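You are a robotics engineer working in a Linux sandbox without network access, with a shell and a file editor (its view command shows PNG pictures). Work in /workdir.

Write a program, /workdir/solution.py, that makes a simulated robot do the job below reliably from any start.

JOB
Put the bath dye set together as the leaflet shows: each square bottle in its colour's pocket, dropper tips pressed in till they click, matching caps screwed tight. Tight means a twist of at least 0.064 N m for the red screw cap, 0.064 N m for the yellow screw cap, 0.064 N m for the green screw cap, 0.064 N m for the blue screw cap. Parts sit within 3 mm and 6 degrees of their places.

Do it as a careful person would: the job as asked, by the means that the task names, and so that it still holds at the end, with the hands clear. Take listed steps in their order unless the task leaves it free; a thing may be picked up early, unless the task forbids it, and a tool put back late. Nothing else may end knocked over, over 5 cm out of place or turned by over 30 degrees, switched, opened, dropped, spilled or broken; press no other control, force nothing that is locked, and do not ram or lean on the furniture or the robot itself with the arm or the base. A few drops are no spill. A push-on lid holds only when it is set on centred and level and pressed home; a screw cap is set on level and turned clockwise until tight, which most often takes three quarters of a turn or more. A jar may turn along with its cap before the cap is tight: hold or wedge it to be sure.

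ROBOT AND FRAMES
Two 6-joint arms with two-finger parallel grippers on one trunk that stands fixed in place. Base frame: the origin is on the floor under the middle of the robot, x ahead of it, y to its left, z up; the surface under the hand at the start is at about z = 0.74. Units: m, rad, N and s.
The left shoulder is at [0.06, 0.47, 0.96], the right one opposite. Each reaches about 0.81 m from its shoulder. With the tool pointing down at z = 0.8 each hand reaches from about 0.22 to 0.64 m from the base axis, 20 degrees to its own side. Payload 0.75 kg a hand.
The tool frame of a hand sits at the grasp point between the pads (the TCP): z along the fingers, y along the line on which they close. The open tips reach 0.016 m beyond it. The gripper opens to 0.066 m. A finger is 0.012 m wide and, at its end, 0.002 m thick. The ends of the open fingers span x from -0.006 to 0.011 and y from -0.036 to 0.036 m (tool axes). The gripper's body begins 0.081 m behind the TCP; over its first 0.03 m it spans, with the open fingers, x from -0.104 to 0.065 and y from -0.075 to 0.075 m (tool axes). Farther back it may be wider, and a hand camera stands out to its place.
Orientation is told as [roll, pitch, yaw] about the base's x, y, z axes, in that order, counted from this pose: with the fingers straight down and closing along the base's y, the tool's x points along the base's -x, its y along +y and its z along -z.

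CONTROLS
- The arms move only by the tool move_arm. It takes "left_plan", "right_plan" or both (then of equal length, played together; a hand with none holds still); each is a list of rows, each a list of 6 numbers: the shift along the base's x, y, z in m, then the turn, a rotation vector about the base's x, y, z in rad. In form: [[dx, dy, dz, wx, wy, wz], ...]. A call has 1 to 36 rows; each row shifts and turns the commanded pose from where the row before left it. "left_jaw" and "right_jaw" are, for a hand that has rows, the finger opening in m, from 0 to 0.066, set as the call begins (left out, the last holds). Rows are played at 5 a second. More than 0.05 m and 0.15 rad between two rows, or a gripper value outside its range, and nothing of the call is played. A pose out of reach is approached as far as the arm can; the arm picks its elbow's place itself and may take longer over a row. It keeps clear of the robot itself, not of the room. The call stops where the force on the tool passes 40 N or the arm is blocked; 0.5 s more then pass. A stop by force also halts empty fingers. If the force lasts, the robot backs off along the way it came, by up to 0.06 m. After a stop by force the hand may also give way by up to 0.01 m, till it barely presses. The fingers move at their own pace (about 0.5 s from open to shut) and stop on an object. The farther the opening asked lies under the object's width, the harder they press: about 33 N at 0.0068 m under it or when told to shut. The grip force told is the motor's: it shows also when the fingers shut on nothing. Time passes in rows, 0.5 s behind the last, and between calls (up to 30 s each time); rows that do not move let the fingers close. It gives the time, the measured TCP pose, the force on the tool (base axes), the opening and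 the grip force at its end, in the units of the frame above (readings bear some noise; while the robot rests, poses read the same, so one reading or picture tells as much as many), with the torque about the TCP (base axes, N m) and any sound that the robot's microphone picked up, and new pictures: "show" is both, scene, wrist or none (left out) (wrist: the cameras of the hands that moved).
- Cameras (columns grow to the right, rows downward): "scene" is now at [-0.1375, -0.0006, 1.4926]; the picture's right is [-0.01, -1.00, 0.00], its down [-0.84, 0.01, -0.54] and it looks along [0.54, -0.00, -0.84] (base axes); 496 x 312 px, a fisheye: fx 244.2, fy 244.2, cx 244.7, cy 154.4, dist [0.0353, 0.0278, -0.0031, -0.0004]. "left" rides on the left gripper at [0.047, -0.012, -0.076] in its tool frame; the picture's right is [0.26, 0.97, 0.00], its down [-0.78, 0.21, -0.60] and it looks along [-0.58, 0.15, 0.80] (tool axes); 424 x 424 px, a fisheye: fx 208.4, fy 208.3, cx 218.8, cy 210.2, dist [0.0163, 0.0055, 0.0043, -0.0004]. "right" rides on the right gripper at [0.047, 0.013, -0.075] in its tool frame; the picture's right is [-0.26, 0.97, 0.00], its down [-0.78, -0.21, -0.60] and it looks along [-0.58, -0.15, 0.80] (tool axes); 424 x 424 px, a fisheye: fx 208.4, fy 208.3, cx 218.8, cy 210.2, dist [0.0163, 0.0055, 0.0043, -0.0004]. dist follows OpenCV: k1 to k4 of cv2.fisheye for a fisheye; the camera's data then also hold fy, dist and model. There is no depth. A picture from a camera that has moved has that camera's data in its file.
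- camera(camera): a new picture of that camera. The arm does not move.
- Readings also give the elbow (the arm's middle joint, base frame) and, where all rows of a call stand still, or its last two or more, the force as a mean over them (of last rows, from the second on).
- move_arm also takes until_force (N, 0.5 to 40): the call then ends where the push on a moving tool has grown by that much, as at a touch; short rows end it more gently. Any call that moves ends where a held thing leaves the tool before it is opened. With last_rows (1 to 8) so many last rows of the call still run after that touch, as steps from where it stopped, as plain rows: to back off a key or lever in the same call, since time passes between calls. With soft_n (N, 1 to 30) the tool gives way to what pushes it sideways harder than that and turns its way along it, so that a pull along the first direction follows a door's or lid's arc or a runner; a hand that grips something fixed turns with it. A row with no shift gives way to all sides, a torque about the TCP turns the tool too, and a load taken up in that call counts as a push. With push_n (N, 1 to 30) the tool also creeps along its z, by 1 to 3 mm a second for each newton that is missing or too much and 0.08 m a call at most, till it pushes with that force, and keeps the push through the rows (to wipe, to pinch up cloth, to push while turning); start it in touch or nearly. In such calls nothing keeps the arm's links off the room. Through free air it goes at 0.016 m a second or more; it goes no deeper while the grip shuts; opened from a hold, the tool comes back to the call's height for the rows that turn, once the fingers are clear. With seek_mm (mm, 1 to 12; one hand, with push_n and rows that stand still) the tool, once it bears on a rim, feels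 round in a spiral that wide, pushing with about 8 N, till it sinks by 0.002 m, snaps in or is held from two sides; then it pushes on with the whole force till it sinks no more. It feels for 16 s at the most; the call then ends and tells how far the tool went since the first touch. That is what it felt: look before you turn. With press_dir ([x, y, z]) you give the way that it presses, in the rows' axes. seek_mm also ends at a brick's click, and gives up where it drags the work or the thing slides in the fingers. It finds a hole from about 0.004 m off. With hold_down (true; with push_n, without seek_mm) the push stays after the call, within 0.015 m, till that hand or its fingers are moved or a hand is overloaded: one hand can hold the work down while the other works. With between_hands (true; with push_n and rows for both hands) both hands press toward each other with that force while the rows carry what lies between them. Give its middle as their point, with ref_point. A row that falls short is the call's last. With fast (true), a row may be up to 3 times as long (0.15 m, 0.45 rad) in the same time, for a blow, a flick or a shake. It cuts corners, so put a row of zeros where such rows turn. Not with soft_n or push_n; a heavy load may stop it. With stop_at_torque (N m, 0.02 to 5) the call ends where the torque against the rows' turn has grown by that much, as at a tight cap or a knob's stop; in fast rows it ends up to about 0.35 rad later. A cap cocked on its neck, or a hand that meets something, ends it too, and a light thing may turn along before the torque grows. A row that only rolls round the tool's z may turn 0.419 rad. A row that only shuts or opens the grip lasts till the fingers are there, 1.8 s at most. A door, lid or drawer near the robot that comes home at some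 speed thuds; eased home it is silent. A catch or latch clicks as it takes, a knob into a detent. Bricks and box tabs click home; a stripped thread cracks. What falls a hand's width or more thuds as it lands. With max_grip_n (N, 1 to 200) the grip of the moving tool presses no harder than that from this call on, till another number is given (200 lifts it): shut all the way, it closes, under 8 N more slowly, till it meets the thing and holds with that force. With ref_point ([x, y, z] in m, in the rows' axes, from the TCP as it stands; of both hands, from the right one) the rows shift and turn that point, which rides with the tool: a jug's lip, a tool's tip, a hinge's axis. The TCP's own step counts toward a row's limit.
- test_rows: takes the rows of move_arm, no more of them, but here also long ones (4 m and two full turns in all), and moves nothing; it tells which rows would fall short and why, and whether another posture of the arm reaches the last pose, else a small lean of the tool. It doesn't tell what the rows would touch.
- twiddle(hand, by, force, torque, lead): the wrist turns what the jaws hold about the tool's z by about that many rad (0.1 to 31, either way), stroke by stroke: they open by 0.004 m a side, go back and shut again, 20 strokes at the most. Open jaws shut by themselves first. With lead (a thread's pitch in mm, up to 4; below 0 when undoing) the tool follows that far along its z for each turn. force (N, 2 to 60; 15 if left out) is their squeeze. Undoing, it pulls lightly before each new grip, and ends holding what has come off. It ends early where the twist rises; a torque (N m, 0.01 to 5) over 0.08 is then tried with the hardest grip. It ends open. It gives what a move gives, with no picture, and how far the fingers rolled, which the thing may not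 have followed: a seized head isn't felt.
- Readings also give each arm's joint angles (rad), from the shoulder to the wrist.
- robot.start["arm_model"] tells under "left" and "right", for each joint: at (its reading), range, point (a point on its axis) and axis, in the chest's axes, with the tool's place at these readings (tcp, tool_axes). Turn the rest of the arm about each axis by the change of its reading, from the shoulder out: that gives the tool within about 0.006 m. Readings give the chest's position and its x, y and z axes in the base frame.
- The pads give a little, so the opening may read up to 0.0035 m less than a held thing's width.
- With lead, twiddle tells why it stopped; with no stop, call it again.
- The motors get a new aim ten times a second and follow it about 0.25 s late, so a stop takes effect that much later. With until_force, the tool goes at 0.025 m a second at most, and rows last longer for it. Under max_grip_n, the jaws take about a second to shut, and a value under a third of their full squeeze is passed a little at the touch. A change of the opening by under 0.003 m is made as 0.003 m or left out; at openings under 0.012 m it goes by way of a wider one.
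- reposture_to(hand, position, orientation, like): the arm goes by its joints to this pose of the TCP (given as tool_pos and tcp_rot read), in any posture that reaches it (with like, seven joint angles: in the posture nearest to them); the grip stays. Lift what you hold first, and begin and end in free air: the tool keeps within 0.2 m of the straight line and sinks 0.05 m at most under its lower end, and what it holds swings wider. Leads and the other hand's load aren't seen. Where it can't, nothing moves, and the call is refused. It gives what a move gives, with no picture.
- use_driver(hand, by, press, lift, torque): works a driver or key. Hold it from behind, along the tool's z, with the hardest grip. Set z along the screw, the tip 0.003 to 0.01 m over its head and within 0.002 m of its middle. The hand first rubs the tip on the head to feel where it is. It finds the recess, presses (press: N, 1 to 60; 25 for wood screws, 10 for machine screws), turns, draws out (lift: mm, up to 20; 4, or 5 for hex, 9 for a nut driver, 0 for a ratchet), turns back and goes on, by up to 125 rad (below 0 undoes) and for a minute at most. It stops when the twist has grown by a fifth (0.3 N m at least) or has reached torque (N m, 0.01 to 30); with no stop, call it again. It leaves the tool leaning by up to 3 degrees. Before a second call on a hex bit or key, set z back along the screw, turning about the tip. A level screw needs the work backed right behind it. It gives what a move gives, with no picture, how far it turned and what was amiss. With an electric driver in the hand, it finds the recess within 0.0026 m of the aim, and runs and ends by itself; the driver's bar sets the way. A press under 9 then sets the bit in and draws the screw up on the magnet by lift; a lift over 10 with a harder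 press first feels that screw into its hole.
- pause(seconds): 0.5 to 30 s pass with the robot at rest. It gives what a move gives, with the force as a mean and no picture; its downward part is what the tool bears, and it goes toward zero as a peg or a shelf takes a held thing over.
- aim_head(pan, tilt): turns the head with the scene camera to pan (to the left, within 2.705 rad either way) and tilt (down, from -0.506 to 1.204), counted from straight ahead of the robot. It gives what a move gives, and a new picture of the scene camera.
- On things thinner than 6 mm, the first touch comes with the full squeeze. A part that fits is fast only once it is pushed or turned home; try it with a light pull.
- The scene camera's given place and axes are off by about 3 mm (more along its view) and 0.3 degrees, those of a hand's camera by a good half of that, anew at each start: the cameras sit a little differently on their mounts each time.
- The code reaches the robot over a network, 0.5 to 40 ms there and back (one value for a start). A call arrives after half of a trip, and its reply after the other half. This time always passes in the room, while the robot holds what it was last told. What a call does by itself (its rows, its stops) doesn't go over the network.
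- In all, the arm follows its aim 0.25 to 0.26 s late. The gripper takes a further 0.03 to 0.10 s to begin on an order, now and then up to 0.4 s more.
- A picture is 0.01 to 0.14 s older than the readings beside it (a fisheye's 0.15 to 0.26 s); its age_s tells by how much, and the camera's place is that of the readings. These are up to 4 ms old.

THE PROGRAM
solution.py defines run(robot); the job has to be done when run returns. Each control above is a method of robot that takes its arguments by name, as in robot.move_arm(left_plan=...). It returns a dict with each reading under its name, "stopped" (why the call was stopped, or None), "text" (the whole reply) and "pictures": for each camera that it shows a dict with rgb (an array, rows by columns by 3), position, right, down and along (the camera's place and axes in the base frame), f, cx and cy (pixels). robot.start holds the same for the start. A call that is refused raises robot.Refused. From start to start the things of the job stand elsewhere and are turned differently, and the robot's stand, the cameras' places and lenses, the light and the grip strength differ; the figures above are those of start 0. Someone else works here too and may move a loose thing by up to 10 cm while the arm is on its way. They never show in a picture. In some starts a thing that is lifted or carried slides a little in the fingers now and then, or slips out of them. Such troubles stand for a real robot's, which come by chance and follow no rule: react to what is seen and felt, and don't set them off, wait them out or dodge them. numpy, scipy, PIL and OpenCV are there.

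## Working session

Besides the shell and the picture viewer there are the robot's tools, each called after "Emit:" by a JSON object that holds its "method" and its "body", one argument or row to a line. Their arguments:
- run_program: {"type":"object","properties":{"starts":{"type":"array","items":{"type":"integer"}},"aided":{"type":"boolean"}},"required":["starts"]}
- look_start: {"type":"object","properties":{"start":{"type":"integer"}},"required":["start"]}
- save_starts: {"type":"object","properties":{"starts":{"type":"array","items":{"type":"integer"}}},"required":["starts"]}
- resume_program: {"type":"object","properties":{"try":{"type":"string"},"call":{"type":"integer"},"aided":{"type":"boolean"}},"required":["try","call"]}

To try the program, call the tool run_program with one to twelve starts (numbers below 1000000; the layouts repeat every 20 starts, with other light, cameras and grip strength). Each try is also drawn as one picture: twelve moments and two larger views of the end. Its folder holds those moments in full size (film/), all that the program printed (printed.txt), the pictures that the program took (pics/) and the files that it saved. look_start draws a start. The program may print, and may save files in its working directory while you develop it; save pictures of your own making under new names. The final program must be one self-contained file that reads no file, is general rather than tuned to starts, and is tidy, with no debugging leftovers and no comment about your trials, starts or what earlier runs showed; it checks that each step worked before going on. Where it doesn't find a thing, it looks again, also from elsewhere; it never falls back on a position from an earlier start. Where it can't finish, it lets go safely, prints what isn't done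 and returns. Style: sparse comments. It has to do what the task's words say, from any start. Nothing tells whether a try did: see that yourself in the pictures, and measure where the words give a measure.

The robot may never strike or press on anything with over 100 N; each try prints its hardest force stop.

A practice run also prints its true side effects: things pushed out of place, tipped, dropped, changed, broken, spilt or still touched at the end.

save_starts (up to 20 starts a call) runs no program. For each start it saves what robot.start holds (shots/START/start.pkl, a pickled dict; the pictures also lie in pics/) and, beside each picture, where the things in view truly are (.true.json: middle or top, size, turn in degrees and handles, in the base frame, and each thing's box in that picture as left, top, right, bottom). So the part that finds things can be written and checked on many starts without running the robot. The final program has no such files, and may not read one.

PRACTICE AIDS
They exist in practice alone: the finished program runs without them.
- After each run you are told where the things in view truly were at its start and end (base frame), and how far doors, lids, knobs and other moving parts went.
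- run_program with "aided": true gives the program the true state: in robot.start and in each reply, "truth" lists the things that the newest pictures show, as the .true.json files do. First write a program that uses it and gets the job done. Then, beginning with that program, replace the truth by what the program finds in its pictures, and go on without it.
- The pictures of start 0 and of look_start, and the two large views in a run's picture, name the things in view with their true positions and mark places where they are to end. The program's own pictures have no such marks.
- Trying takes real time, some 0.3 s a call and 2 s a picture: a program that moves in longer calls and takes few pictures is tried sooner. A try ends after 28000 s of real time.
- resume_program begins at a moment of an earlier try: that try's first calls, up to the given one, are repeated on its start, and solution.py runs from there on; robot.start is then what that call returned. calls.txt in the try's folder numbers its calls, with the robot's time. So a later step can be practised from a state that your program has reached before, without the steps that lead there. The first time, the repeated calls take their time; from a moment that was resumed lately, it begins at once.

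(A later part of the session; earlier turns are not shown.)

```bash
cd /workdir && sed -n 1,520p src/g_job.py
```

```text
NUDGES = [(0, 0), (0, 0), (0.0015, 0), (-0.0015, 0)]
THREAD, ROLL_STEP = 4 * np.pi, 0.125
TIGHT = 0.11  # N m at the wrist: the 0.064 asked for, the joint's friction and a margin
RASTER, TABLE_THICKNESS = 0.002, 0.04


class Job(Workplace):
    def reaches(self, arm, part):
        place = self.socket(part, 0).p
        return arm.distance(place) < REACH or arm is self.nearest(place)

    def hide_stand(self, view, whole=False, but=None):
        """Masks the parts in the stand, and if asked the stand too."""
        for part in self.fitted:
            if part is not but:
                view.hide(self.stand(part.in_stand() + self.off_centre[part.pocket]))
        if whole:
            for k in range(4):
                view.hide(self.stand(pocket_centre(k) + box((-0.037, 0.037), (-0.05, 0.035), (-0.034, 0), 0.04)))

    def note(self, view, wanted, centre, half):
        """Enters the places of the loose parts that the view shows, as far as they are needed next."""
        self.hide_stand(view, whole=True)
        sorts = (Tip, Cap) if isinstance(wanted, Tip) else type(wanted)
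        tips = None
        for part in self.parts:
            if part.pose or part in self.fitted or not isinstance(part, sorts):
                continue
            level = np.r_[centre[:2], TABLE + 0.004 - part.bottom]
            if isinstance(part, Tip):
                found = tips = scan(view, part, level, half) if tips is None else tips
            else:
                found = scan(view, part, level, half)
            for score, pose in found:
                taken = any(norm((pose.p - other.p)[:2]) < 0.018 for _, other in self.standing())
                if score > part.sure and self.beyond_reach(pose.p) < 0.06 and not taken and self.leaflet.clearance(pose.p[None]) > 0:
                    part.pose = pose
                    break

    def search(self, part):
        """Looks over the table with the hands' cameras till the part is seen."""
        side = 1 if isinstance(part, Bottle) else -1
        first = part.last_seen if part.last_seen is not None else self.first_stand.p + (-0.07, 0.31 * side, 0)
        spots = sorted(box((0.27, 0.51), (-0.6, 0.6), (0, 0), 0.15)[::2], key=lambda spot: norm((spot - first)[:2]))
        for spot in [first] + spots:
            arm = self.nearest(spot)
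            spot = np.array([max(spot[0], 0.24), spot[1], TABLE + part.top / 2])
            pose = self.viewpoint(arm, spot, 0.17, 0.0)
            if pose:
                self.make_way(arm)
                self.travel(arm, pose, jaw=OPEN)
                self.note(arm.look(), part, spot, 0.18)
                if part.pose:
                    return
        raise Unfinished(f"the {part.name} is nowhere to be seen")

    def sight(self, arm, part, known=None):
        """Refines the part's pose from a new picture; gives what is known of it then."""
        view = arm.look()
        found = scan(view, part, part.pose.p, 0.018 if known is None else 0.005)
        if found and found[0][0] > (0.45 if known is None else 0.3):
            start = found[0][1]
            spin = wrap(yaw_of(start.R) - yaw_of(part.pose.R), np.pi / 2) if isinstance(part, Bottle) else 0.0
            start.R = yawed(yaw_of(part.pose.R) + spin)
            prior, known = (start, information([0.004, 0.004, 0.003, 0.01, 0.01, 0.1])) if known is None else \
                (part.pose, loosened(known, [0.0008] * 3 + [0.004] * 3))
            fit = fit_edges(view, part.edges, prior, known, (3, 2, 2), floor=3, start=start)
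            if fit.share > 0.4:
                part.pose, part.last_seen = fit.pose, fit.pose.p
                return fit.known
        part.pose, part.last_seen = None, part.pose.p
        self.note(view, part, part.last_seen, 0.14)
        raise Setback(f"the {part.name} is not where it was")

    def grip_choices(self, part, leans):
        """On the trays, small parts are taken with the gripper's long bracket turned away from the tall things behind."""
        if isinstance(part, Bottle):
            yaws = wrap(yaw_of(part.pose.R), np.pi / 2) + np.pi / 2 * np.array([0, -1, 1, 2])
        elif part.pose.p[0] + 0.055 < self.stand.p[0] and abs(part.pose.p[1]) < 0.1:
            yaws = [0, np.pi, -0.4, 0.4, -1.57, 1.57]
        else:
            yaws = [np.pi, 3.0, 2.8, -3.0, -2.8, 0, 2.4, -2.4, 1.57, -1.57]
        for lean, (x, z, width), yaw in itertools.product(leans, part.grips, yaws):
            pad = hand(part.pose.p, yaw) @ Pose((0, 0, PAD - z), turn([0, lean, 0]))
            grip = pad @ Pose((-x, 0, -PAD))
            grip.width = width
            yield [grip.raised(part.top + FINGER_END + 0.008 - z), grip]

    def pick(self, arm, part):
        self.make_way(arm)
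        if arm.gap > part.opening + 0.003:
            arm.open(part.opening)
        for leans in ((0,), (0.3, -0.3), (0.5, -0.5)):
            choice = self.roomiest(arm, self.grip_choices(part, leans), part.opening, part.pose.p)
            if choice:
                break
        else:
            raise Unfinished(f"the {part.name} can't be got at")
        hover, grip = choice
        part.pose = Pose(part.pose.p, yawed(yaw_of(grip.R @ DOWNWARD)))
        wanted, rise = grip.inv() @ part.pose, hover.p[2] - grip.p[2]

        def over(height):
            return Pose(part.pose.p + height * UP, yawed(yaw_of(part.pose.R))) @ wanted.inv()

        above = [[over(rise + 0.025) @ Pose((-shift, 0, 0))] for shift in (0.044, 0.03, 0.015, 0)]
        self.travel(arm, (self.roomiest(arm, above, part.opening) or [hover])[0], jaw=part.opening)
        known = self.sight(arm, part)
        arm.move(over(rise), step=0.015)
        arm.settle(over(rise), 0.0025)
        self.sight(arm, part, known)
        arm.move(over(rise), over(0.008), step=0.008)
        if arm.lower(over(0), 5.0) > 0.004:
            raise Setback(f"the fingers met something over the {part.name}")
        x, _, z = arm.pose.inv()(part.pose.p)
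        arm.width = grip.width
        arm.shut()
        if not arm.grips():
            raise Setback(f"the fingers missed the {part.name}")
        arm.load, arm.held = part, Pose((x, 0, z), wanted.R)
        arm.move(arm.pose.raised(0.025), step=0.008)

    def sight_load(self, view, arm):
        """Measures how the load lies in the fingers, and masks it."""
        part = arm.load
        if arm.empty():
            raise Setback(f"the {part.name} has slipped out")
        prior, least = view.tool @ arm.held, -0.005 if arm.grips() else 0.003
        edges = part.edges(prior.inv()(view.cam.p))
        shifts = box((-0.003, 0.003), (-0.001, 0.001), (least, least + 0.021), 0.0005)
        score = agreement(view, edges, prior, shifts @ view.tool.R.T) - 8 * np.linalg.norm(shifts * [2, 2, 1], axis=1)
        slid = view.tool @ arm.held.moved(shifts[np.argmax(score)])
        known = information([0.0008, 0.0005, 0.003, 0.004, 0.01, 0.006])
        kept, moved = [fit_edges(view, part.edges, prior, known, (3, 2, 2), 3, start, blur=0.7) for start in (prior, slid)]
        fit = moved if moved.share > kept.share + 0.05 or not arm.grips() else kept
        if fit.share > 0.5 or not arm.grips():
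            arm.held, arm.width = view.tool.inv() @ fit.pose, arm.gap + 0.001
        view.hide(fit.pose(part.hull()))

    def sight_stand(self, view, doubt):
        """Finds the stand within doubt of where it was; if it isn't there, looks for it from the head."""
        self.hide_stand(view)
        shifts = level_grid((0, 0, 0), (doubt, doubt), 0.001).reshape(-1, 3)
        edges = stand_edges(self.stand.inv()(view.cam.p))
        start = self.stand.moved(shifts[np.argmax(agreement(view, edges[::2], self.stand, shifts))])
        known = information([doubt, doubt, 0.003, 0.012, 0.012, 0.03])
        fit = fit_edges(view, stand_edges, self.stand, known, (5, 4, 3, 2, 2), start=start)
        if fit.share < 0.5 or fit.hits < 60:
            self.survey_scene()
            raise Setback("the stand is not where it was")
        self.stand = fit.pose

    def sight_socket(self, arm, doubt):
        """Measures the load, the stand and, for a tip or cap, how its bottle sits in the pocket."""
        view, bottle = arm.look(), self.parts[arm.load.pocket]
        self.sight_load(view, arm)
        past_load = view.free.copy()
        self.sight_stand(view, doubt)
        if bottle is not arm.load:
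            view.free = past_load
            self.hide_stand(view, but=bottle)
            centred = self.stand @ Pose(pocket_centre(bottle.pocket) + bottle.seat * UP)
            fit = fit_edges(view, bottle.edges, centred, information([8e-4, 8e-4, 3e-4, 0.003, 0.003, 0.02]), (2, 2, 1.5), floor=3)
            if fit.share > 0.45 and fit.hits > 40:
                self.off_centre[bottle.pocket, :2] = np.clip(centred.inv()(fit.pose.p)[:2], -0.0012, 0.0012)

    def let_go(self, arm, opening):
        arm.relax()
        arm.load = None
        arm.open(opening)

    def table_room(self):
        """A raster over the table, and how far each of its points is from the edge and from all things but the stand."""
        grid = level_grid((0.4, 0.05, TABLE), (0.21, 0.39), RASTER)
        self.hide_stand(self.scene, whole=True)
        past_edge = np.maximum.accumulate(bare_table(self.scene, grid - TABLE_THICKNESS * UP), axis=1)
        bare = cv2.morphologyEx(bare_table(self.scene, grid).astype(np.uint8), cv2.MORPH_CLOSE, np.ones((5, 5), np.uint8))
        room = RASTER * (cv2.distanceTransform(bare & past_edge, cv2.DIST_L2, 5) - 0.5)
        for part, pose in self.standing():
            if part not in self.fitted:
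                room = np.minimum(room, np.linalg.norm((grid - pose.p)[..., :2], axis=2) - part.radius - 0.012)
        return grid, room

    def shared_spots(self):
        """The bare places on the table that both hands reach, and the room at each."""
        grid, room = self.table_room()
        reach = np.max([np.linalg.norm((grid - arm.chain.shoulder)[..., :2], axis=2) for arm in self.arms], 0)
        keep = (reach < REACH - 0.003) & (room > 0.014)
        return grid[keep], room[keep]

    def free_spots(self):
        """The places before the stand where a part can be passed on, the best first."""
        spots, room = self.shared_spots()
        room = np.minimum(room, stand_clearance(self.stand, spots) - 0.006)
        kept = []
        for i in np.argsort(0.03 * (spots[:, 0] + np.abs(spots[:, 1])) - np.minimum(room, 0.04)):
            if room[i] > 0.014 and spots[i, 0] < self.stand.p[0] and all(norm(spots[i] - other) > 0.02 for other in kept):
                kept.append(spots[i])
        return kept

    def put_down(self, arm, part):
        """Stands the part where the other hand can take it."""
        self.make_way(arm)
        downs = (Pose(spot - part.bottom * UP, yawed(yaw)) @ arm.held.inv() for spot in self.free_spots() for yaw in (0, np.pi, -0.4, 0.4))
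        choice = self.roomiest(arm, ([down.raised(0.03), down] for down in downs), part.opening)
        if not choice:
            raise Unfinished(f"there is no room to pass the {part.name} on")
        place = choice[1] @ arm.held
        self.travel(arm, choice[0])
        view = arm.look()
        self.sight_load(view, arm)
        if bare_table(view, level_grid((*place.p[:2], TABLE), (0.016, 0.016), 0.002)).mean() < 0.8:
            self.survey_scene()
            raise Setback("something is in the way on the table")
        goal = place @ arm.held.inv()
        arm.move(goal.raised(0.009), step=0.008)
        if arm.lower(goal.raised(-0.008), 3.5) > 0.015 or not arm.grips():
            raise Setback(f"the {part.name} did not come down on the table")
        part.pose = Pose((*(arm.pose @ arm.held).p[:2], place.p[2]), place.R)
        self.let_go(arm, part.opening)
        arm.move(arm.pose.raised(0.04), step=0.012)

    def facing(self, arm, part, held):
        """The turn of the part in the stand that leaves the hand room, if it can be with the fingers in line with the row."""
        now = yaw_of(arm.pose.R @ DOWNWARD) - yaw_of(self.stand.R)
        yaws = np.arange(4) * np.pi / 2 if isinstance(part, Bottle) else np.arange(16) * np.pi / 8
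        yaws = sorted(yaws, key=lambda yaw: abs(np.cos(yaw)) + 0.1 * abs(wrap(yaw - now)))
        choices = [[self.socket(part, height, yaw) @ held.inv() for height in (part.clear + 0.006, part.seat)] for yaw in yaws]
        choice = self.roomiest(arm, choices, part.opening - 0.006, self.socket(part, 0).p)
        if not choice:
            raise Unfinished(f"the place of the {part.name} can't be got at")
        return yaws[choices.index(choice)]

    def place(self, arm, part):
        """Takes the part in the hand to its pocket, or its bottle, and puts it home."""
        def over(height, nudge=(0, 0)):
            return self.socket(part, height, yaw) @ Pose((*nudge, 0)) @ arm.held.inv()

        self.make_way(arm)
        yaw = self.facing(arm, part, arm.held)
        self.travel(arm, arm.drawn_in(over(part.clear + 0.018)))
        self.sight_socket(arm, 0.012)
        arm.move(over(part.clear + 0.008), step=0.008)
        for nudge in NUDGES:
            arm.settle(over(part.entry + 0.009, nudge), 0.0015)
            self.sight_socket(arm, 0.003)
            arm.settle(over(part.entry + 0.008, nudge), 0.002, 2)
            left = arm.lower(over(part.seat - 0.005, nudge), 6.0 if isinstance(part, Bottle) else 3.5) - 0.005
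            if not arm.grips():
                raise Setback(f"the {part.name} has slipped")
            if left < 0.0045 and (not isinstance(part, Tip) or self.press(arm)):
                self.fitted.append(part)
                if isinstance(part, Cap):
                    arm.load, part.turned = None, 0.0
                    return self.tighten(arm, part, arm.held)
                self.let_go(arm, part.opening - 0.005)
                return arm.move(arm.drawn_in(arm.pose.raised(0.04)), step=0.012)
        raise Setback(f"the {part.name} does not go in")

    def press(self, arm):
        """Pushes straight down, harder and harder, till the tip clicks."""
        for force in range(8, 30, 3):
            if "snap" in arm.heard or "click" in arm.heard:
                return True
            arm.bear([arm.pose], force)
        return "snap" in arm.heard or "click" in arm.heard

    def roll_room(self, arm, pose_at, direction, target):
        """How far the wrist can roll from where it is: clockwise for direction 1."""
        angle = 0.0
        while abs(arm.q[5] - arm.sign * direction * (angle + ROLL_STEP)) < 2.95 and \
                self.clearance(arm, [pose_at(direction * (angle + ROLL_STEP))], 0.04, target) > 0.006:
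            angle += ROLL_STEP
        return angle

    def screw(self, arm, cap, held):
        """Turns the cap in strokes, with a grip so light that the pads slip soon after it is tight."""
        top, resisted, offsets = self.socket(cap, cap.seat).p, 0.0, []

        def pose_at(angle):
            sunk = (cap.seat - cap.tight) * min(1.0, (cap.turned + max(angle, 0)) / THREAD)
            return Pose(top - sunk * UP, yawed(yaw - angle)) @ held.inv()

        while cap.turned < 1.5 * THREAD:
            arm.shut(13)
            if not arm.grips():
                raise Setback(f"the fingers missed the {cap.name}")
            yaw, gap, angle = yaw_of((arm.pose @ held).R), arm.gap, 0.0
            room = self.roll_room(arm, pose_at, 1, top)
            while angle < room:
                count = 2 if resisted or cap.turned + angle > THREAD - 1.4 else 6
                angles = [a for a in angle + ROLL_STEP * np.arange(1, count + 1) if a <= room]
                arm.bear([pose_at(a) for a in angles], 1.0 if cap.turned + angle < 1.4 else 0.0)
                angle = angles[-1]
                offsets.append(arm.windup - arm.twist)
                twist = (arm.twist + arm.windup - np.mean(offsets)) / 2
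                if twist > TIGHT or arm.gap < gap - 0.0015:
                    resisted += max(twist, TIGHT)
                    break
                resisted = resisted if angle < 0.75 else 0.0
            cap.turned += angle
            self.let_go(arm, 0.04)
            if resisted > (2.7 if cap.turned > THREAD + 0.25 else 8) * TIGHT:
                return
            yaw, held, arm.width = yaw_of((arm.pose @ held).R), cap.regrip, cap.width
            back = min(self.roll_room(arm, pose_at, -1, top), max(0.75, THREAD + 1.5 - cap.turned))
            if not back:
                break
            arm.bear([pose_at(-a) for a in np.arange(0, back + 0.01, ROLL_STEP)])
            arm.settle(pose_at(-back), 0.001, 3)
            arm.relax()
        raise Setback(f"the {cap.name} does not get tight")

    def sight_cap(self, arm, cap, doubt):
        """How high the cap sits on its bottle over its tight place."""
        view = arm.look()
        self.sight_stand(view, doubt)
        view.free = past_fingers(view)
        home, shifts = self.socket(cap, cap.tight), box((-0.002, 0.002), (-0.002, 0.002), (-0.001, 0.008), 0.001)
        score, _ = rate(view, cap, home, shifts)
        if score.max() < 0.15:
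            self.fitted.remove(cap)
            cap.pose, cap.last_seen = None, home.p
            raise Setback(f"the {cap.name} is not on its bottle")
        known = information([5e-4, 5e-4, 0.004, 0.01, 0.01, 0.01])
        fit = fit_edges(view, cap.edges, home, known, (2, 2, 1.5), floor=3, start=home.moved(shifts[np.argmax(score)]))
        return fit.pose.p[2] - home.p[2]

    def tighten(self, arm, cap, held):
        self.screw(arm, cap, held)
        arm.move(arm.drawn_in(arm.pose.raised(0.05)), step=0.012)
        if self.sight_cap(arm, cap, 0.004) > 0.002 and cap.turned < THREAD:
            raise Setback(f"the {cap.name} has not gone down on its thread")
        self.tight.append(cap)

    def retighten(self, arm, cap):
        """Takes hold again of a cap that is on its bottle but not tight."""
        def over(height):
            return self.socket(cap, height, yaw) @ cap.regrip.inv()

        self.make_way(arm)
        yaw = self.facing(arm, cap, cap.regrip)
        self.travel(arm, arm.drawn_in(over(cap.tight + 0.05)), jaw=0.04)
        height = np.clip(self.sight_cap(arm, cap, 0.012), 0, cap.seat - cap.tight)
        cap.turned = min(cap.turned, THREAD * (1 - height / (cap.seat - cap.tight)))
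        arm.move(over(cap.tight + 0.04), over(cap.tight + height + 0.004), step=0.008)
        arm.settle(over(cap.tight + height), 0.001, 4)
        arm.width = cap.width
        self.tighten(arm, cap, cap.regrip)

    def stand_way(self, shifts, leeway):
        """The places on the stand's way over bare table, for the first of the shifts that has one."""
        grid, room = self.table_room()
        outline = self.stand(rectangle((0, 0, TABLE - STAND_TOP), (0.26, 0.084), 0, trim=0).point)
        for shift, first in ((shift, first) for shift in shifts for first in ([0, 1, 0], [1, 0, 0])):
            swept = np.vstack([outline + step for step in (*np.linspace(0, shift * first, 12), *np.linspace(shift * first, shift, 12))])
            away = stand_clearance(self.stand, swept)
            cols, rows = np.clip(np.round((swept - grid[0, 0])[:, :2] / RASTER).astype(int), 0, np.array(room.shape[::-1]) - 1).T
            if ((away < 0.006) | (room[rows, cols] > np.minimum(leeway, away / 2))).all():
                return [self.stand.p + shift * first, self.stand.p + shift]
        return None

    def at_stand(self, point, yaw, lean):
        """The tool with its fingertips at a point of the stand, turned from square to it and leaning."""
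        facing = wrap(yaw_of(self.stand.R) + np.pi / 2, np.pi) + yaw
        return Pose(self.stand(point), yawed(facing) @ turn([0, -lean, 0]) @ DOWNWARD) @ Pose((-0.0034, 0, -FINGER_END))

    def stand_hold(self, way):
        """How to take the stand: by a wall between two empty pockets, or else by a bottle in it."""
        full = {part.pocket for part in self.fitted}
        holds = [((pocket_centre(k) + pocket_centre(k + 1)) / 2 - 0.014 * UP, 0.0, 0.0275) for k in (1, 0, 2) if not full & {k, k + 1}]
        holds += [(pocket_centre(k) + 0.016 * UP, yaw, 0.034) for k in (1, 2, 0, 3) if k in full for yaw in (-np.pi / 2, np.pi / 2)]
        free = [arm for arm in self.arms if not arm.load]
        for leans in ((0, 0.1, 0.2, 0.3, -0.1, -0.2, -0.3), (0.4, 0.5, 0.6, 0.7, -0.45, -0.6)):
            for (point, yaw, width), lean, arm in itertools.product(holds, leans, free):
                low = self.at_stand(point * [1, 1, 0] + 0.016 * UP, yaw, lean)
                poses = [low.moved((p - self.stand.p) * [1, 1, 0] + 0.006 * arm.outward(p)) for p in (self.stand.p, *way)]
                poses = [pose.raised(0.075 if width > 0.03 else 0.03) for pose in poses] + poses
                if all(arm.posture(pose) is not None for pose in poses) and self.leaflet.clearance(np.vstack([pose(gripper_points(0.047)) for pose in poses])) > 0.006:
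                    arm.width = width
                    return arm, (point, yaw, lean), poses[0].p[2] - self.at_stand(point, yaw, lean).p[2]
        raise Unfinished("the stand is out of reach")

    def slide_stand(self, way):
        """Slides the stand over the table through the given places."""
        arm, hold, rise = self.stand_hold(way)
        self.make_way(arm)
        self.travel(arm, self.at_stand(*hold).raised(rise), jaw=0.047)
        self.sight_stand(arm.look(), 0.012)
        arm.move(self.at_stand(*hold).raised(rise), self.at_stand(*hold).raised(0.025), step=0.008)
        self.sight_stand(arm.look(), 0.004)
        arm.settle(self.at_stand(*hold).raised(0.02), 0.001)
        arm.move(self.at_stand(*hold), step=0.005)
        grip = arm.pose
        arm.shut()
        if not arm.grips():
            raise Setback("the fingers missed the stand")
        self.stand_home = self.stand_home or self.stand
        for place in way:
            arm.drag(grip.moved((place - self.stand.p) * [1, 1, 0] + 0.001 * UP))
        self.stand = self.stand.moved((arm.pose.p - grip.p) * [1, 1, 0])
        self.let_go(arm, 0.045)
        arm.move(arm.pose.raised(rise), step=0.01)
        self.survey_scene()

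    def stand_excess(self, shift=0.0):
        """How far the stand's worst pocket would lie out of reach."""
        return max(self.beyond_reach(self.stand(pocket_centre(k)) + shift) for k in range(4))

    def fetch_stand(self):
        """Slides the stand to the nearest place where its pockets are in reach and parts can be passed on before it."""
        spots, room = self.shared_spots()
        spots = spots[room > 0.016]
        shifts = sorted(box((-0.21, max(0.0, 0.36 - self.stand.p[0])), (-0.1, 0.1), (0, 0), 0.004)[::2], key=lambda s: norm(s * [1, 1.5, 0]))

        def serves(shift, margin, gap):
            before = spots[spots[:, 0] < self.stand.p[0] + shift[0]]
            return self.stand_excess(shift) < -margin and (stand_clearance(self.stand.moved(shift), before) > gap).any()

        for margin, gap, leeway in ((0.02, 0.036, 0.012), (0.011, 0.03, 0.008), (0.002, 0.026, 0.005), (-0.004, 0.023, 0.005)):
            way = self.stand_way((shift for shift in shifts if serves(shift, margin, gap)), leeway)
            if way:
                return self.slide_stand(way)
        raise Unfinished("the stand can't be brought into reach")

    def stand_is_home(self):
        return not self.stand_home or norm(self.stand.p - self.stand_home.p) < 0.04

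    def return_stand(self):
        """Slides the stand back to where it stood."""
        self.survey_scene()
        offsets = sorted(box((-0.03, 0), (-0.016, 0.016), (0, 0), 0.005)[::2], key=norm)
        way = self.stand_way([(self.stand_home.p - self.stand.p) * [1, 1, 0] + offset for offset in offsets], 0.006)
        if not way:
            raise Setback("the stand's old place is not free")
        self.slide_stand(way)

    def advance(self, part):
        if self.stand_excess() > (0.009 if self.fitted or self.stand_home else -0.005):
            return self.fetch_stand()
        if part in self.fitted:
            return self.retighten(self.nearest(self.socket(part, 0).p), part)
        arm = next((arm for arm in self.arms if arm.load is part), None)
        if not arm:
            if not part.pose:
                self.search(part)
            arm = min(self.arms, key=lambda arm: (arm.distance(part.pose.p) > REACH, not self.reaches(arm, part), arm.distance(part.pose.p)))
            self.pick(arm, part)
        arm.heard = ""
        if self.reaches(arm, part) and norm(turn_of(arm.held.R @ DOWNWARD)) < 0.1:
            return self.place(arm, part)
        if not self.free_spots():
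            self.survey_scene()
        if not self.free_spots():
            return self.fetch_stand()
        self.put_down(arm, part)

    def recover(self):
        for arm in self.arms:
            if arm.load and arm.empty():
                arm.load.pose, arm.load.last_seen, arm.load = None, arm.pose.p, None
            if arm.pose.p[2] < CRUISE - 0.01:
                arm.relax()
                if not arm.load:
                    arm.open(min(OPEN, arm.gap + 0.012))
                arm.move(arm.drawn_in(arm.pose.raised(CRUISE - arm.pose.p[2])), step=0.015)
            if not arm.in_step:
                self.park(arm)

    def done(self, part):
        return part in (self.tight if isinstance(part, Cap) else self.fitted)

    def persist(self, step, done, failure, tries):
        troubled, self.setbacks = False, 0
        for _ in range(tries):
            try:
                if troubled:
                    self.recover()
                troubled = False
                if not done():
                    step()
                if done():
                    return
            except (Setback, self.robot.Refused) as setback:
                print(f"Trying again: {setback}.")
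                troubled, self.setbacks = True, self.setbacks + 1
        raise Unfinished(failure)

    def assemble(self):
        for arm in self.arms:
            self.persist(lambda: self.prepare(arm), lambda: arm.matched, f"the {arm.side} arm could not be matched with its camera", 5)
        for part in self.parts:
            self.persist(lambda: self.advance(part), lambda: self.done(part), f"the {part.name} could not be fitted", 12)
        self.persist(self.return_stand, self.stand_is_home, "the stand could not be put back where it stood", 3)

    def withdraw(self):
        """Sets down what a hand still holds and draws both hands back."""
        steps = [self.recover] + [lambda arm=arm: arm.load and self.put_down(arm, arm.load) for arm in self.arms]
        for step in steps + [lambda arm=arm: self.park(arm) for arm in self.arms]:
            try:
                step()
            except (Setback, Unfinished, self.robot.Refused) as trouble:
                print(f"While drawing back: {trouble}.")


def run(robot):
    job = Job(robot)
    try:
        job.assemble()
    except Unfinished as reason:
        print(f"Stopped: {reason}.")
    job.withdraw()
    missing = [part.name for part in job.parts if not job.done(part)]
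    print("Not done: " + ", ".join(missing) + "." if missing else "The set is complete.")
```

```bash
cd /workdir && cat src/c_types.py src/e_room.py src/f_workplace.py
```

```text
class Part:
    """A loose part, upright along its frame's z.

    grips: where its frame lies along the tool's x and z, and its width there. clear, entry and seat: how high its
    frame is over the stand's top when it passes over what is there, when it begins to go in, and when it is home.
    """
    yaws = (0.0,)

    def __init__(self, colour):
        self.colour, self.pocket = colour, COLOURS.index(colour)
        self.name = f"{colour} {self.sort}"
        self.pose = self.last_seen = None

    def edges(self, eye):
        return self.solid.outline(eye)

    def hull(self):
        return self.solid.hull()

    def in_stand(self):
        """Points round what shows of the part when it is home, in the stand's frame."""
        return np.maximum(pocket_centre(self.pocket) + self.seat * UP + self.hull(), (-1, -1, 0))


class Bottle(Part):
    sort, sure = "bottle", 0.52
    dyed, pale = 0.5, 40
    solid = Turned([(0, 61), (12.75, 61), (12.75, 63), (9.75, 63), (9.75, 76), (0, 76)])
    yaws = np.radians(np.arange(0, 90, 10))
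    bottom, top, radius = 0.0, 0.076, 0.02
    grips, opening = [(0.0034, 0.0585, 0.034)], 0.052
    clear, entry, seat = 0.0, 0.0, -0.024

    def edges(self, eye):
        dye = np.array(LABEL_RGB[self.pocket], float)
        square = rectangle((0, 0, 0.0535), (0.0308, 0.0308), -unit(dye - dye.mean()), 2, 0.001)
        outline, mouth = self.solid.outline(eye), [self.solid.ring(eye, radius, 76) for radius in (6.5, 9.75)]
        return outline[outline.point[:, 2] < 0.0759] + joined(mouth) + square[~self.solid.hides(square.point, eye)]

    def patches(self, eye):
        dye = circle(0.0142, 0.0535, 0, count=16).point
        return {"white": circle(0.0081, 0.076, 0, count=8).point, self.colour: dye[~self.solid.hides(dye, eye)]}

    def hull(self):
        return np.vstack([self.solid.hull(), box((-0.018, 0.018), (-0.018, 0.018), (0, 0.061), 0.04)])


class Tip(Part):
    sort, sure = "dropper tip", 0.58
    dyed, pale = 0.0, 200
    solid = Turned([(0, -10.8), (5.5, -10.8), (6.5, -8), (6.5, 0), (9.6, 0), (9.6, 1.2), (6.1, 1.2), (6.1, 10.7), (1.9, 21.9), (0, 21.9)])
    bottom, top, radius = -0.0108, 0.022, 0.01
    grips, opening = [(0.0034, 0.019, 0.0122)], 0.032
    clear, entry, seat = 0.063, 0.063, 0.0548

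    def __init__(self, colour):
        super().__init__(colour)
        self.name = f"dropper tip of the {colour} bottle"

    def edges(self, eye):
        outline = self.solid.outline(eye)
        return outline[outline.point[:, 2] < 0.0218] + self.solid.ring(eye, 1.9, 21.9)

    def patches(self, eye):
        return {"white": self.solid.inside((0.6, 6, 14)), "dim": self.solid.ring(eye, 13, 0, spacing=0.005).point}


class Cap(Part):
    sort, sure = "cap", 0.45
    dyed, pale = 0.7, 0
    solid = Turned([(0, 0), (13.9, 0), (13.9, 18.5), (10.4, 22), (10.0, 39.5), (8.7, 41), (0, 41)])
    bottom, top, radius = 0.0, 0.041, 0.014
    grips, opening = [(0.001, 0.027, 0.0278), (0.001, 0.044, 0.0204)], 0.044
    clear, entry, seat, tight = 0.077, 0.057, 0.0445, 0.0385
    regrip, width, turned = Pose((0.001, 0, 0.025), DOWNWARD), 0.0278, 0.0

    def patches(self, eye):
        return {self.colour: self.solid.inside((5, 15, 28, 38))}


def rate(view, part, pose, shifts):
    """How well the picture shows the part at pose, for each of the shifts: 0 to 1."""
    eye = pose.inv()(view.cam.p)
    score = np.ones(len(shifts))
    for colour, points in part.patches(eye).items():
        pixels = view.project(pose(points) + shifts[:, None])
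        free = view.read(pixels, view.free)
        score *= ramp((view.read(pixels, view.likeness[colour]) * free).sum(1) / (free.sum(1) + 1), 0.1, 0.6)
    likely, spins = score > 0.2, np.zeros(len(shifts))
    score[~likely] = 0
    if likely.any():
        spun = [pose @ Pose((0, 0, 0), yawed(spin)) for spin in part.yaws]
        matches = [agreement(view, part.edges(p.inv()(view.cam.p))[::2], p, shifts[likely]) for p in spun]
        score[likely] *= np.max(matches, 0)
        spins[likely] = np.take(part.yaws, np.argmax(matches, 0))
    return score, spins


def scan(view, part, centre, half):
    """The places about centre, and at its height, where the part seems to stand: (score, pose), best first."""
    found, tile = [], min(half, 0.02)
    for middle in level_grid(centre, (half - tile, half - tile), 2 * tile).reshape(-1, 3):
        sight = middle + part.top * UP - view.cam.p
        if sight @ view.cam.R[:, 2] < 0.4 * norm(sight) or -sight[2] < 0.5 * norm(sight):
            continue
        shifts = level_grid((0, 0, 0), (tile, tile), 1.3 * norm(sight) / view.f[0]).reshape(-1, 3)
        score, spins = rate(view, part, Pose(middle), shifts)
        best = np.argmax(score)
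        if score[best] > 0.3:
            found.append((float(score[best]), Pose(middle + shifts[best], yawed(spins[best]))))
    kept = []
    for score, pose in sorted(found, key=lambda item: -item[0]):
        if all(norm(pose.p - other.p) > 0.025 for _, other in kept):
            kept.append((score, pose))
    return kept


GRIPPER_BODY = np.vstack([box((-0.025, 0.03), (-0.075, 0.075), (-0.1, -0.076)), box((-0.118, -0.04), (-0.025, 0.025), (-0.137, -0.095)),
                          box((0.03, 0.066), (-0.025, 0.025), (-0.092, -0.072)), box((-0.04, 0.04), (-0.04, 0.04), (-0.215, -0.1), 0.03)])


def gripper_points(gap):
    return np.vstack([GRIPPER_BODY, finger_sections(gap, 1).reshape(-1, 3), finger_sections(gap, -1).reshape(-1, 3)])


class Leaflet:
    """The standing leaflet. Its frame lies at the right end of its foot, x toward its back and y along it."""
    width, height, lean = 0.42, 0.265, 0.555
    yaws = (0.0,)

    def __init__(self, view, stand):
        shifts = level_grid((0.45, 0.25, TABLE), (0.25, 0.4), 0.004).reshape(-1, 3)
        score, _ = rate(view, self, Pose((0.45, 0.25, TABLE)), shifts - (0.45, 0.25, TABLE))
        if score.max() > 0.52:
            self.pose = fit_edges(view, self.edges, Pose(shifts[np.argmax(score)]), information([0.005, 0.005, 1e-4, 1e-3, 1e-3, 0.05]), (2, 1.5)).pose
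        else:
            self.pose = Pose((stand.p[0] - 0.04, stand.p[1] + 0.14, TABLE))

    def face(self, y, z):
        return np.stack(np.broadcast_arrays(self.lean * np.array(z), y, z), -1)

    def edges(self, _):
        foot, ridge = self.face((0, 0.2), 0), self.face((0, 0.2), self.height)
        return joined([line(*foot, (-1, 0, 0), 0, spacing=0.008), line(*ridge, UP, 0, spacing=0.008),
                       line(foot[0], ridge[0], (0, -1, 0), 0, spacing=0.008), line(foot[0], (0.19, 0, 0), (0, -1, 0), 0, spacing=0.006)])

    def patches(self, _):
        return {"white": self.face(0.008, np.linspace(0.01, 0.25, 7)), "dim": self.face(np.linspace(0.03, 0.12, 7), 0.06),
                "red": np.array([(-0.012, y, 0) for y in (-0.01, 0.01, 0.03, 0.05)])}

    def clearance(self, points):
        x, y, z = self.pose.inv()(points).T
        face = (self.lean * z - x) / np.hypot(1, self.lean)
        return np.max([face, x - 0.2, -y, y - self.width, z - self.height], 0).min()


def part_clearance(part, pose, points):
    x, y, z = (points - pose.p).T
    return np.maximum(np.hypot(x, y) - part.radius, z - part.top).min()


def stand_clearance(stand, points):
    x, y, z = stand.inv()(points).T
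    return np.max([np.abs(x) - 0.13, np.abs(y) - 0.042, z], 0)


def bare_table(view, grid):
    """Which points of a raster on the table show its red top, or can't be seen."""
    return (view.sample(grid, view.likeness["red"]) > 0.5) | (view.sample(grid, view.free) < 0.5)


CRUISE = 0.9
REACH, ROOM = 0.578, 0.012
HEAD_AIMS = ((0.15, 0.95), (-0.3, 0.95), (0.55, 0.95), (0.15, 0.7))
STUDY = ((0.15, 0.0), (0.12, 0.5), (0.12, -0.7), (0.095, 0.0), (0.13, 0.25), (0.11, -0.35), (0.14, -0.15))


class Workplace:
    """The arms, and what they know of the things round them."""

    def __init__(self, robot):
        self.robot = robot
        self.arms = [Arm(robot, "left"), Arm(robot, "right")]
        self.parts = [sort(colour) for sort in (Bottle, Tip, Cap) for colour in COLOURS]
        self.fitted, self.tight, self.off_centre, self.head_shift = [], [], np.zeros((4, 3)), np.zeros(3)
        self.head = self.scene = self.stand = self.first_stand = self.stand_home = self.leaflet = None
        self.setbacks = 0

    def socket(self, part, height, yaw=0.0):
        return self.stand @ Pose(pocket_centre(part.pocket) + self.off_centre[part.pocket] + height * UP, yawed(yaw))

    def nearest(self, point):
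        return min(self.arms, key=lambda arm: arm.distance(point))

    def beyond_reach(self, point):
        return self.nearest(point).distance(point) - REACH

    def standing(self):
        """The parts whose places are known, with their poses."""
        loads = [arm.load for arm in self.arms]
        return [(part, self.socket(part, part.seat) if part in self.fitted else part.pose)
                for part in self.parts if part not in loads and (part in self.fitted or part.pose)]

    def clearance(self, arm, poses, gap, target=None):
        """The least room between the gripper, at any of the poses, and the things round it, but for the target."""
        points = np.vstack([pose(gripper_points(gap)) for pose in poses])
        room = [self.leaflet.clearance(points)] if self.leaflet else [1.0]
        if arm.load and self.leaflet:
            room.append(self.leaflet.clearance(np.vstack([(pose @ arm.held)(arm.load.hull()) for pose in poses])))
        low = points[points[:, 2] < 0.87]
        if len(low) and self.stand:
            room.append(stand_clearance(self.stand, low).min() + 0.004)
            room += [part_clearance(part, pose, low) + 0.004 for part, pose in self.standing()
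                     if target is None or norm((pose.p - target)[:2]) > 0.012]
        return min(room)

    def roomiest(self, arm, choices, gap, target=None):
        """Of several choices, each a list of poses, the first that is in reach and has room enough, else the roomiest.

        After repeated setbacks a later one is taken, so as not to fail the same way again.
        """
        best, most, skip = None, 0.0, self.setbacks // 2
        for poses in choices:
            if any(arm.posture(pose) is None for pose in poses):
                continue
            room, last = self.clearance(arm, poses, gap, target), poses[-1]
            near_body = last.p[0] < 0.3 or arm.distance(last.p) < 0.22
            if room > most and (not near_body or arm.admits(last)):
                best, most, skip = poses, min(room, ROOM), skip - (room > ROOM)
                if skip < 0:
                    break
        return best

    def travel(self, arm, goal, jaw=None):
        """Rises, crosses over to the goal by the roomiest way, and comes down to it."""
        here, gap, best = arm.pose, max(arm.gap, jaw or 0), (-1.0, None)
        way = here.to(goal)
        if norm(way[:2]) < 0.06 and norm(way[3:]) < 0.25 and not arm.load and here.p[2] > goal.p[2] - 0.01:
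            return arm.move(goal, jaw=jaw)
        for height, back in ((CRUISE, 0), (CRUISE, 0.01), (CRUISE + 0.05, 0), (CRUISE + 0.05, 0.06)):
            ends = [arm.drawn_in(pose.raised(max(0, height - pose.p[2]))) for pose in (here, goal)]
            drawn_back = [Pose(np.r_[min(here.p[0], goal.p[0]) - back, end.p[1:]], end.R) for end in ends if back]
            route = arm.route([ends[0], *drawn_back, ends[1], goal])
            room = self.clearance(arm, [pose for pose in route if pose.p[2] > CRUISE - 0.01], gap)
            if room > best[0] + 0.002:
                best = (room, route)
            if room > 0.01:
                break
        arm.follow(best[1], jaw=jaw)

    def park(self, arm):
        rest = hand((0.22, 0.4 * arm.sign, 0.98))
        if not arm.in_step:
            if arm.pose.p[2] < 0.95:
                arm.move(arm.drawn_in(arm.pose.raised(0.95 - arm.pose.p[2])))
            arm.reposture(rest)
        elif norm(arm.pose.to(rest)) > 0.05:
            self.travel(arm, rest)

    def make_way(self, arm):
        for other in self.arms:
            if other is not arm:
                self.park(other)

    def survey_scene(self):
        """Finds the stand and the leaflet with the head's camera; tells whether the stand has moved."""
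        for arm in self.arms:
            self.park(arm)
        for aim in HEAD_AIMS:
            if aim != self.head:
                self.robot.aim_head(pan=aim[0], tilt=aim[1])
                self.robot.pause(seconds=0.5)
                self.head = aim
            view = View(self.robot.camera(camera="scene")["pictures"]["scene"])
            view.cam = view.cam.moved(self.head_shift)
            stand = find_stand(view, self.fitted)
            if stand:
                moved = not self.scene or norm(stand.to(self.scene.stand) * [1, 1, 1, 0, 0, 0.1]) > 0.004
                self.scene, view.stand, self.stand = view, stand, stand
                self.leaflet = self.leaflet or Leaflet(view, stand)
                return moved
        raise Setback("the stand is nowhere to be seen")

    def viewpoint(self, arm, target, distance, yaw):
        """A pose from which the camera sees target beyond the fingertips; the tool leans as far as it must to get there."""
        axis = np.cross(arm.outward(target), UP)
        choices = []
        for lean in np.arange(0, 0.8, 0.1):
            for spin in (0, -0.3, 0.3, -0.6):
                R = turn(lean * axis) @ yawed(yaw + spin) @ DOWNWARD
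                pose = Pose(target - R @ [0.032, 0, distance], R)
                choices.append([pose, pose.moved(0.005 * arm.outward(target))])
        best = self.roomiest(arm, choices, OPEN)
        return best and best[0]

    def calibrate(self, arm):
        """Looks at the stand from several sides to learn the arm's true poses; gives the stand's, if that came out well."""
        self.make_way(arm)
        stand, views, sightings = self.scene.stand, [], []
        facing = wrap(yaw_of(stand.R) + np.pi / 2, np.pi)
        for distance, yaw in STUDY:
            pose = self.viewpoint(arm, stand.p, distance, facing + yaw * arm.sign)
            if not pose:
                continue
            self.travel(arm, pose, jaw=OPEN)
            view, guess = arm.look(), stand
            views.append(view)
            arm.fit_mount(views)
            if not sightings:
                guess = match_stand(view, stand.p, 0.05, yaw_of(stand.R) + np.radians(np.arange(-9, 10, 3)))[1] or stand
            fit = fit_edges(view, stand_edges, guess, information([0.02] * 3 + [0.1] * 3), (10, 8, 6, 4, 3, 2, 2))
            if fit.share > 0.5 and fit.hits > 120:
                sighting = (view.q, view.cam.inv() @ fit.pose, fit.info)
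                offsets, agreed, misfit = arm.calibrate(sightings + [sighting], self.scene.stand)
                if misfit < 4.5:
                    arm.offsets, stand = offsets, agreed
                    sightings.append(sighting)
            if len(sightings) == 4 or len(views) - len(sightings) > 2:
                break
        return stand if len(sightings) == 4 or len(sightings) == len(views) == 3 else None

    def prepare(self, arm):
        """Matches the arm with its camera and with the head's; that counts only if the stand has kept still meanwhile."""
        if not self.scene:
            self.survey_scene()
            self.first_stand = self.stand
        stand = self.calibrate(arm)
        if not self.survey_scene() and stand:
            shift = (stand.p - self.stand.p) * [0.65, 0.65, 0]
            self.head_shift += shift
            self.scene.cam, self.stand = self.scene.cam.moved(shift), self.stand.moved(shift)
            self.scene.stand, arm.matched = self.stand, True
```

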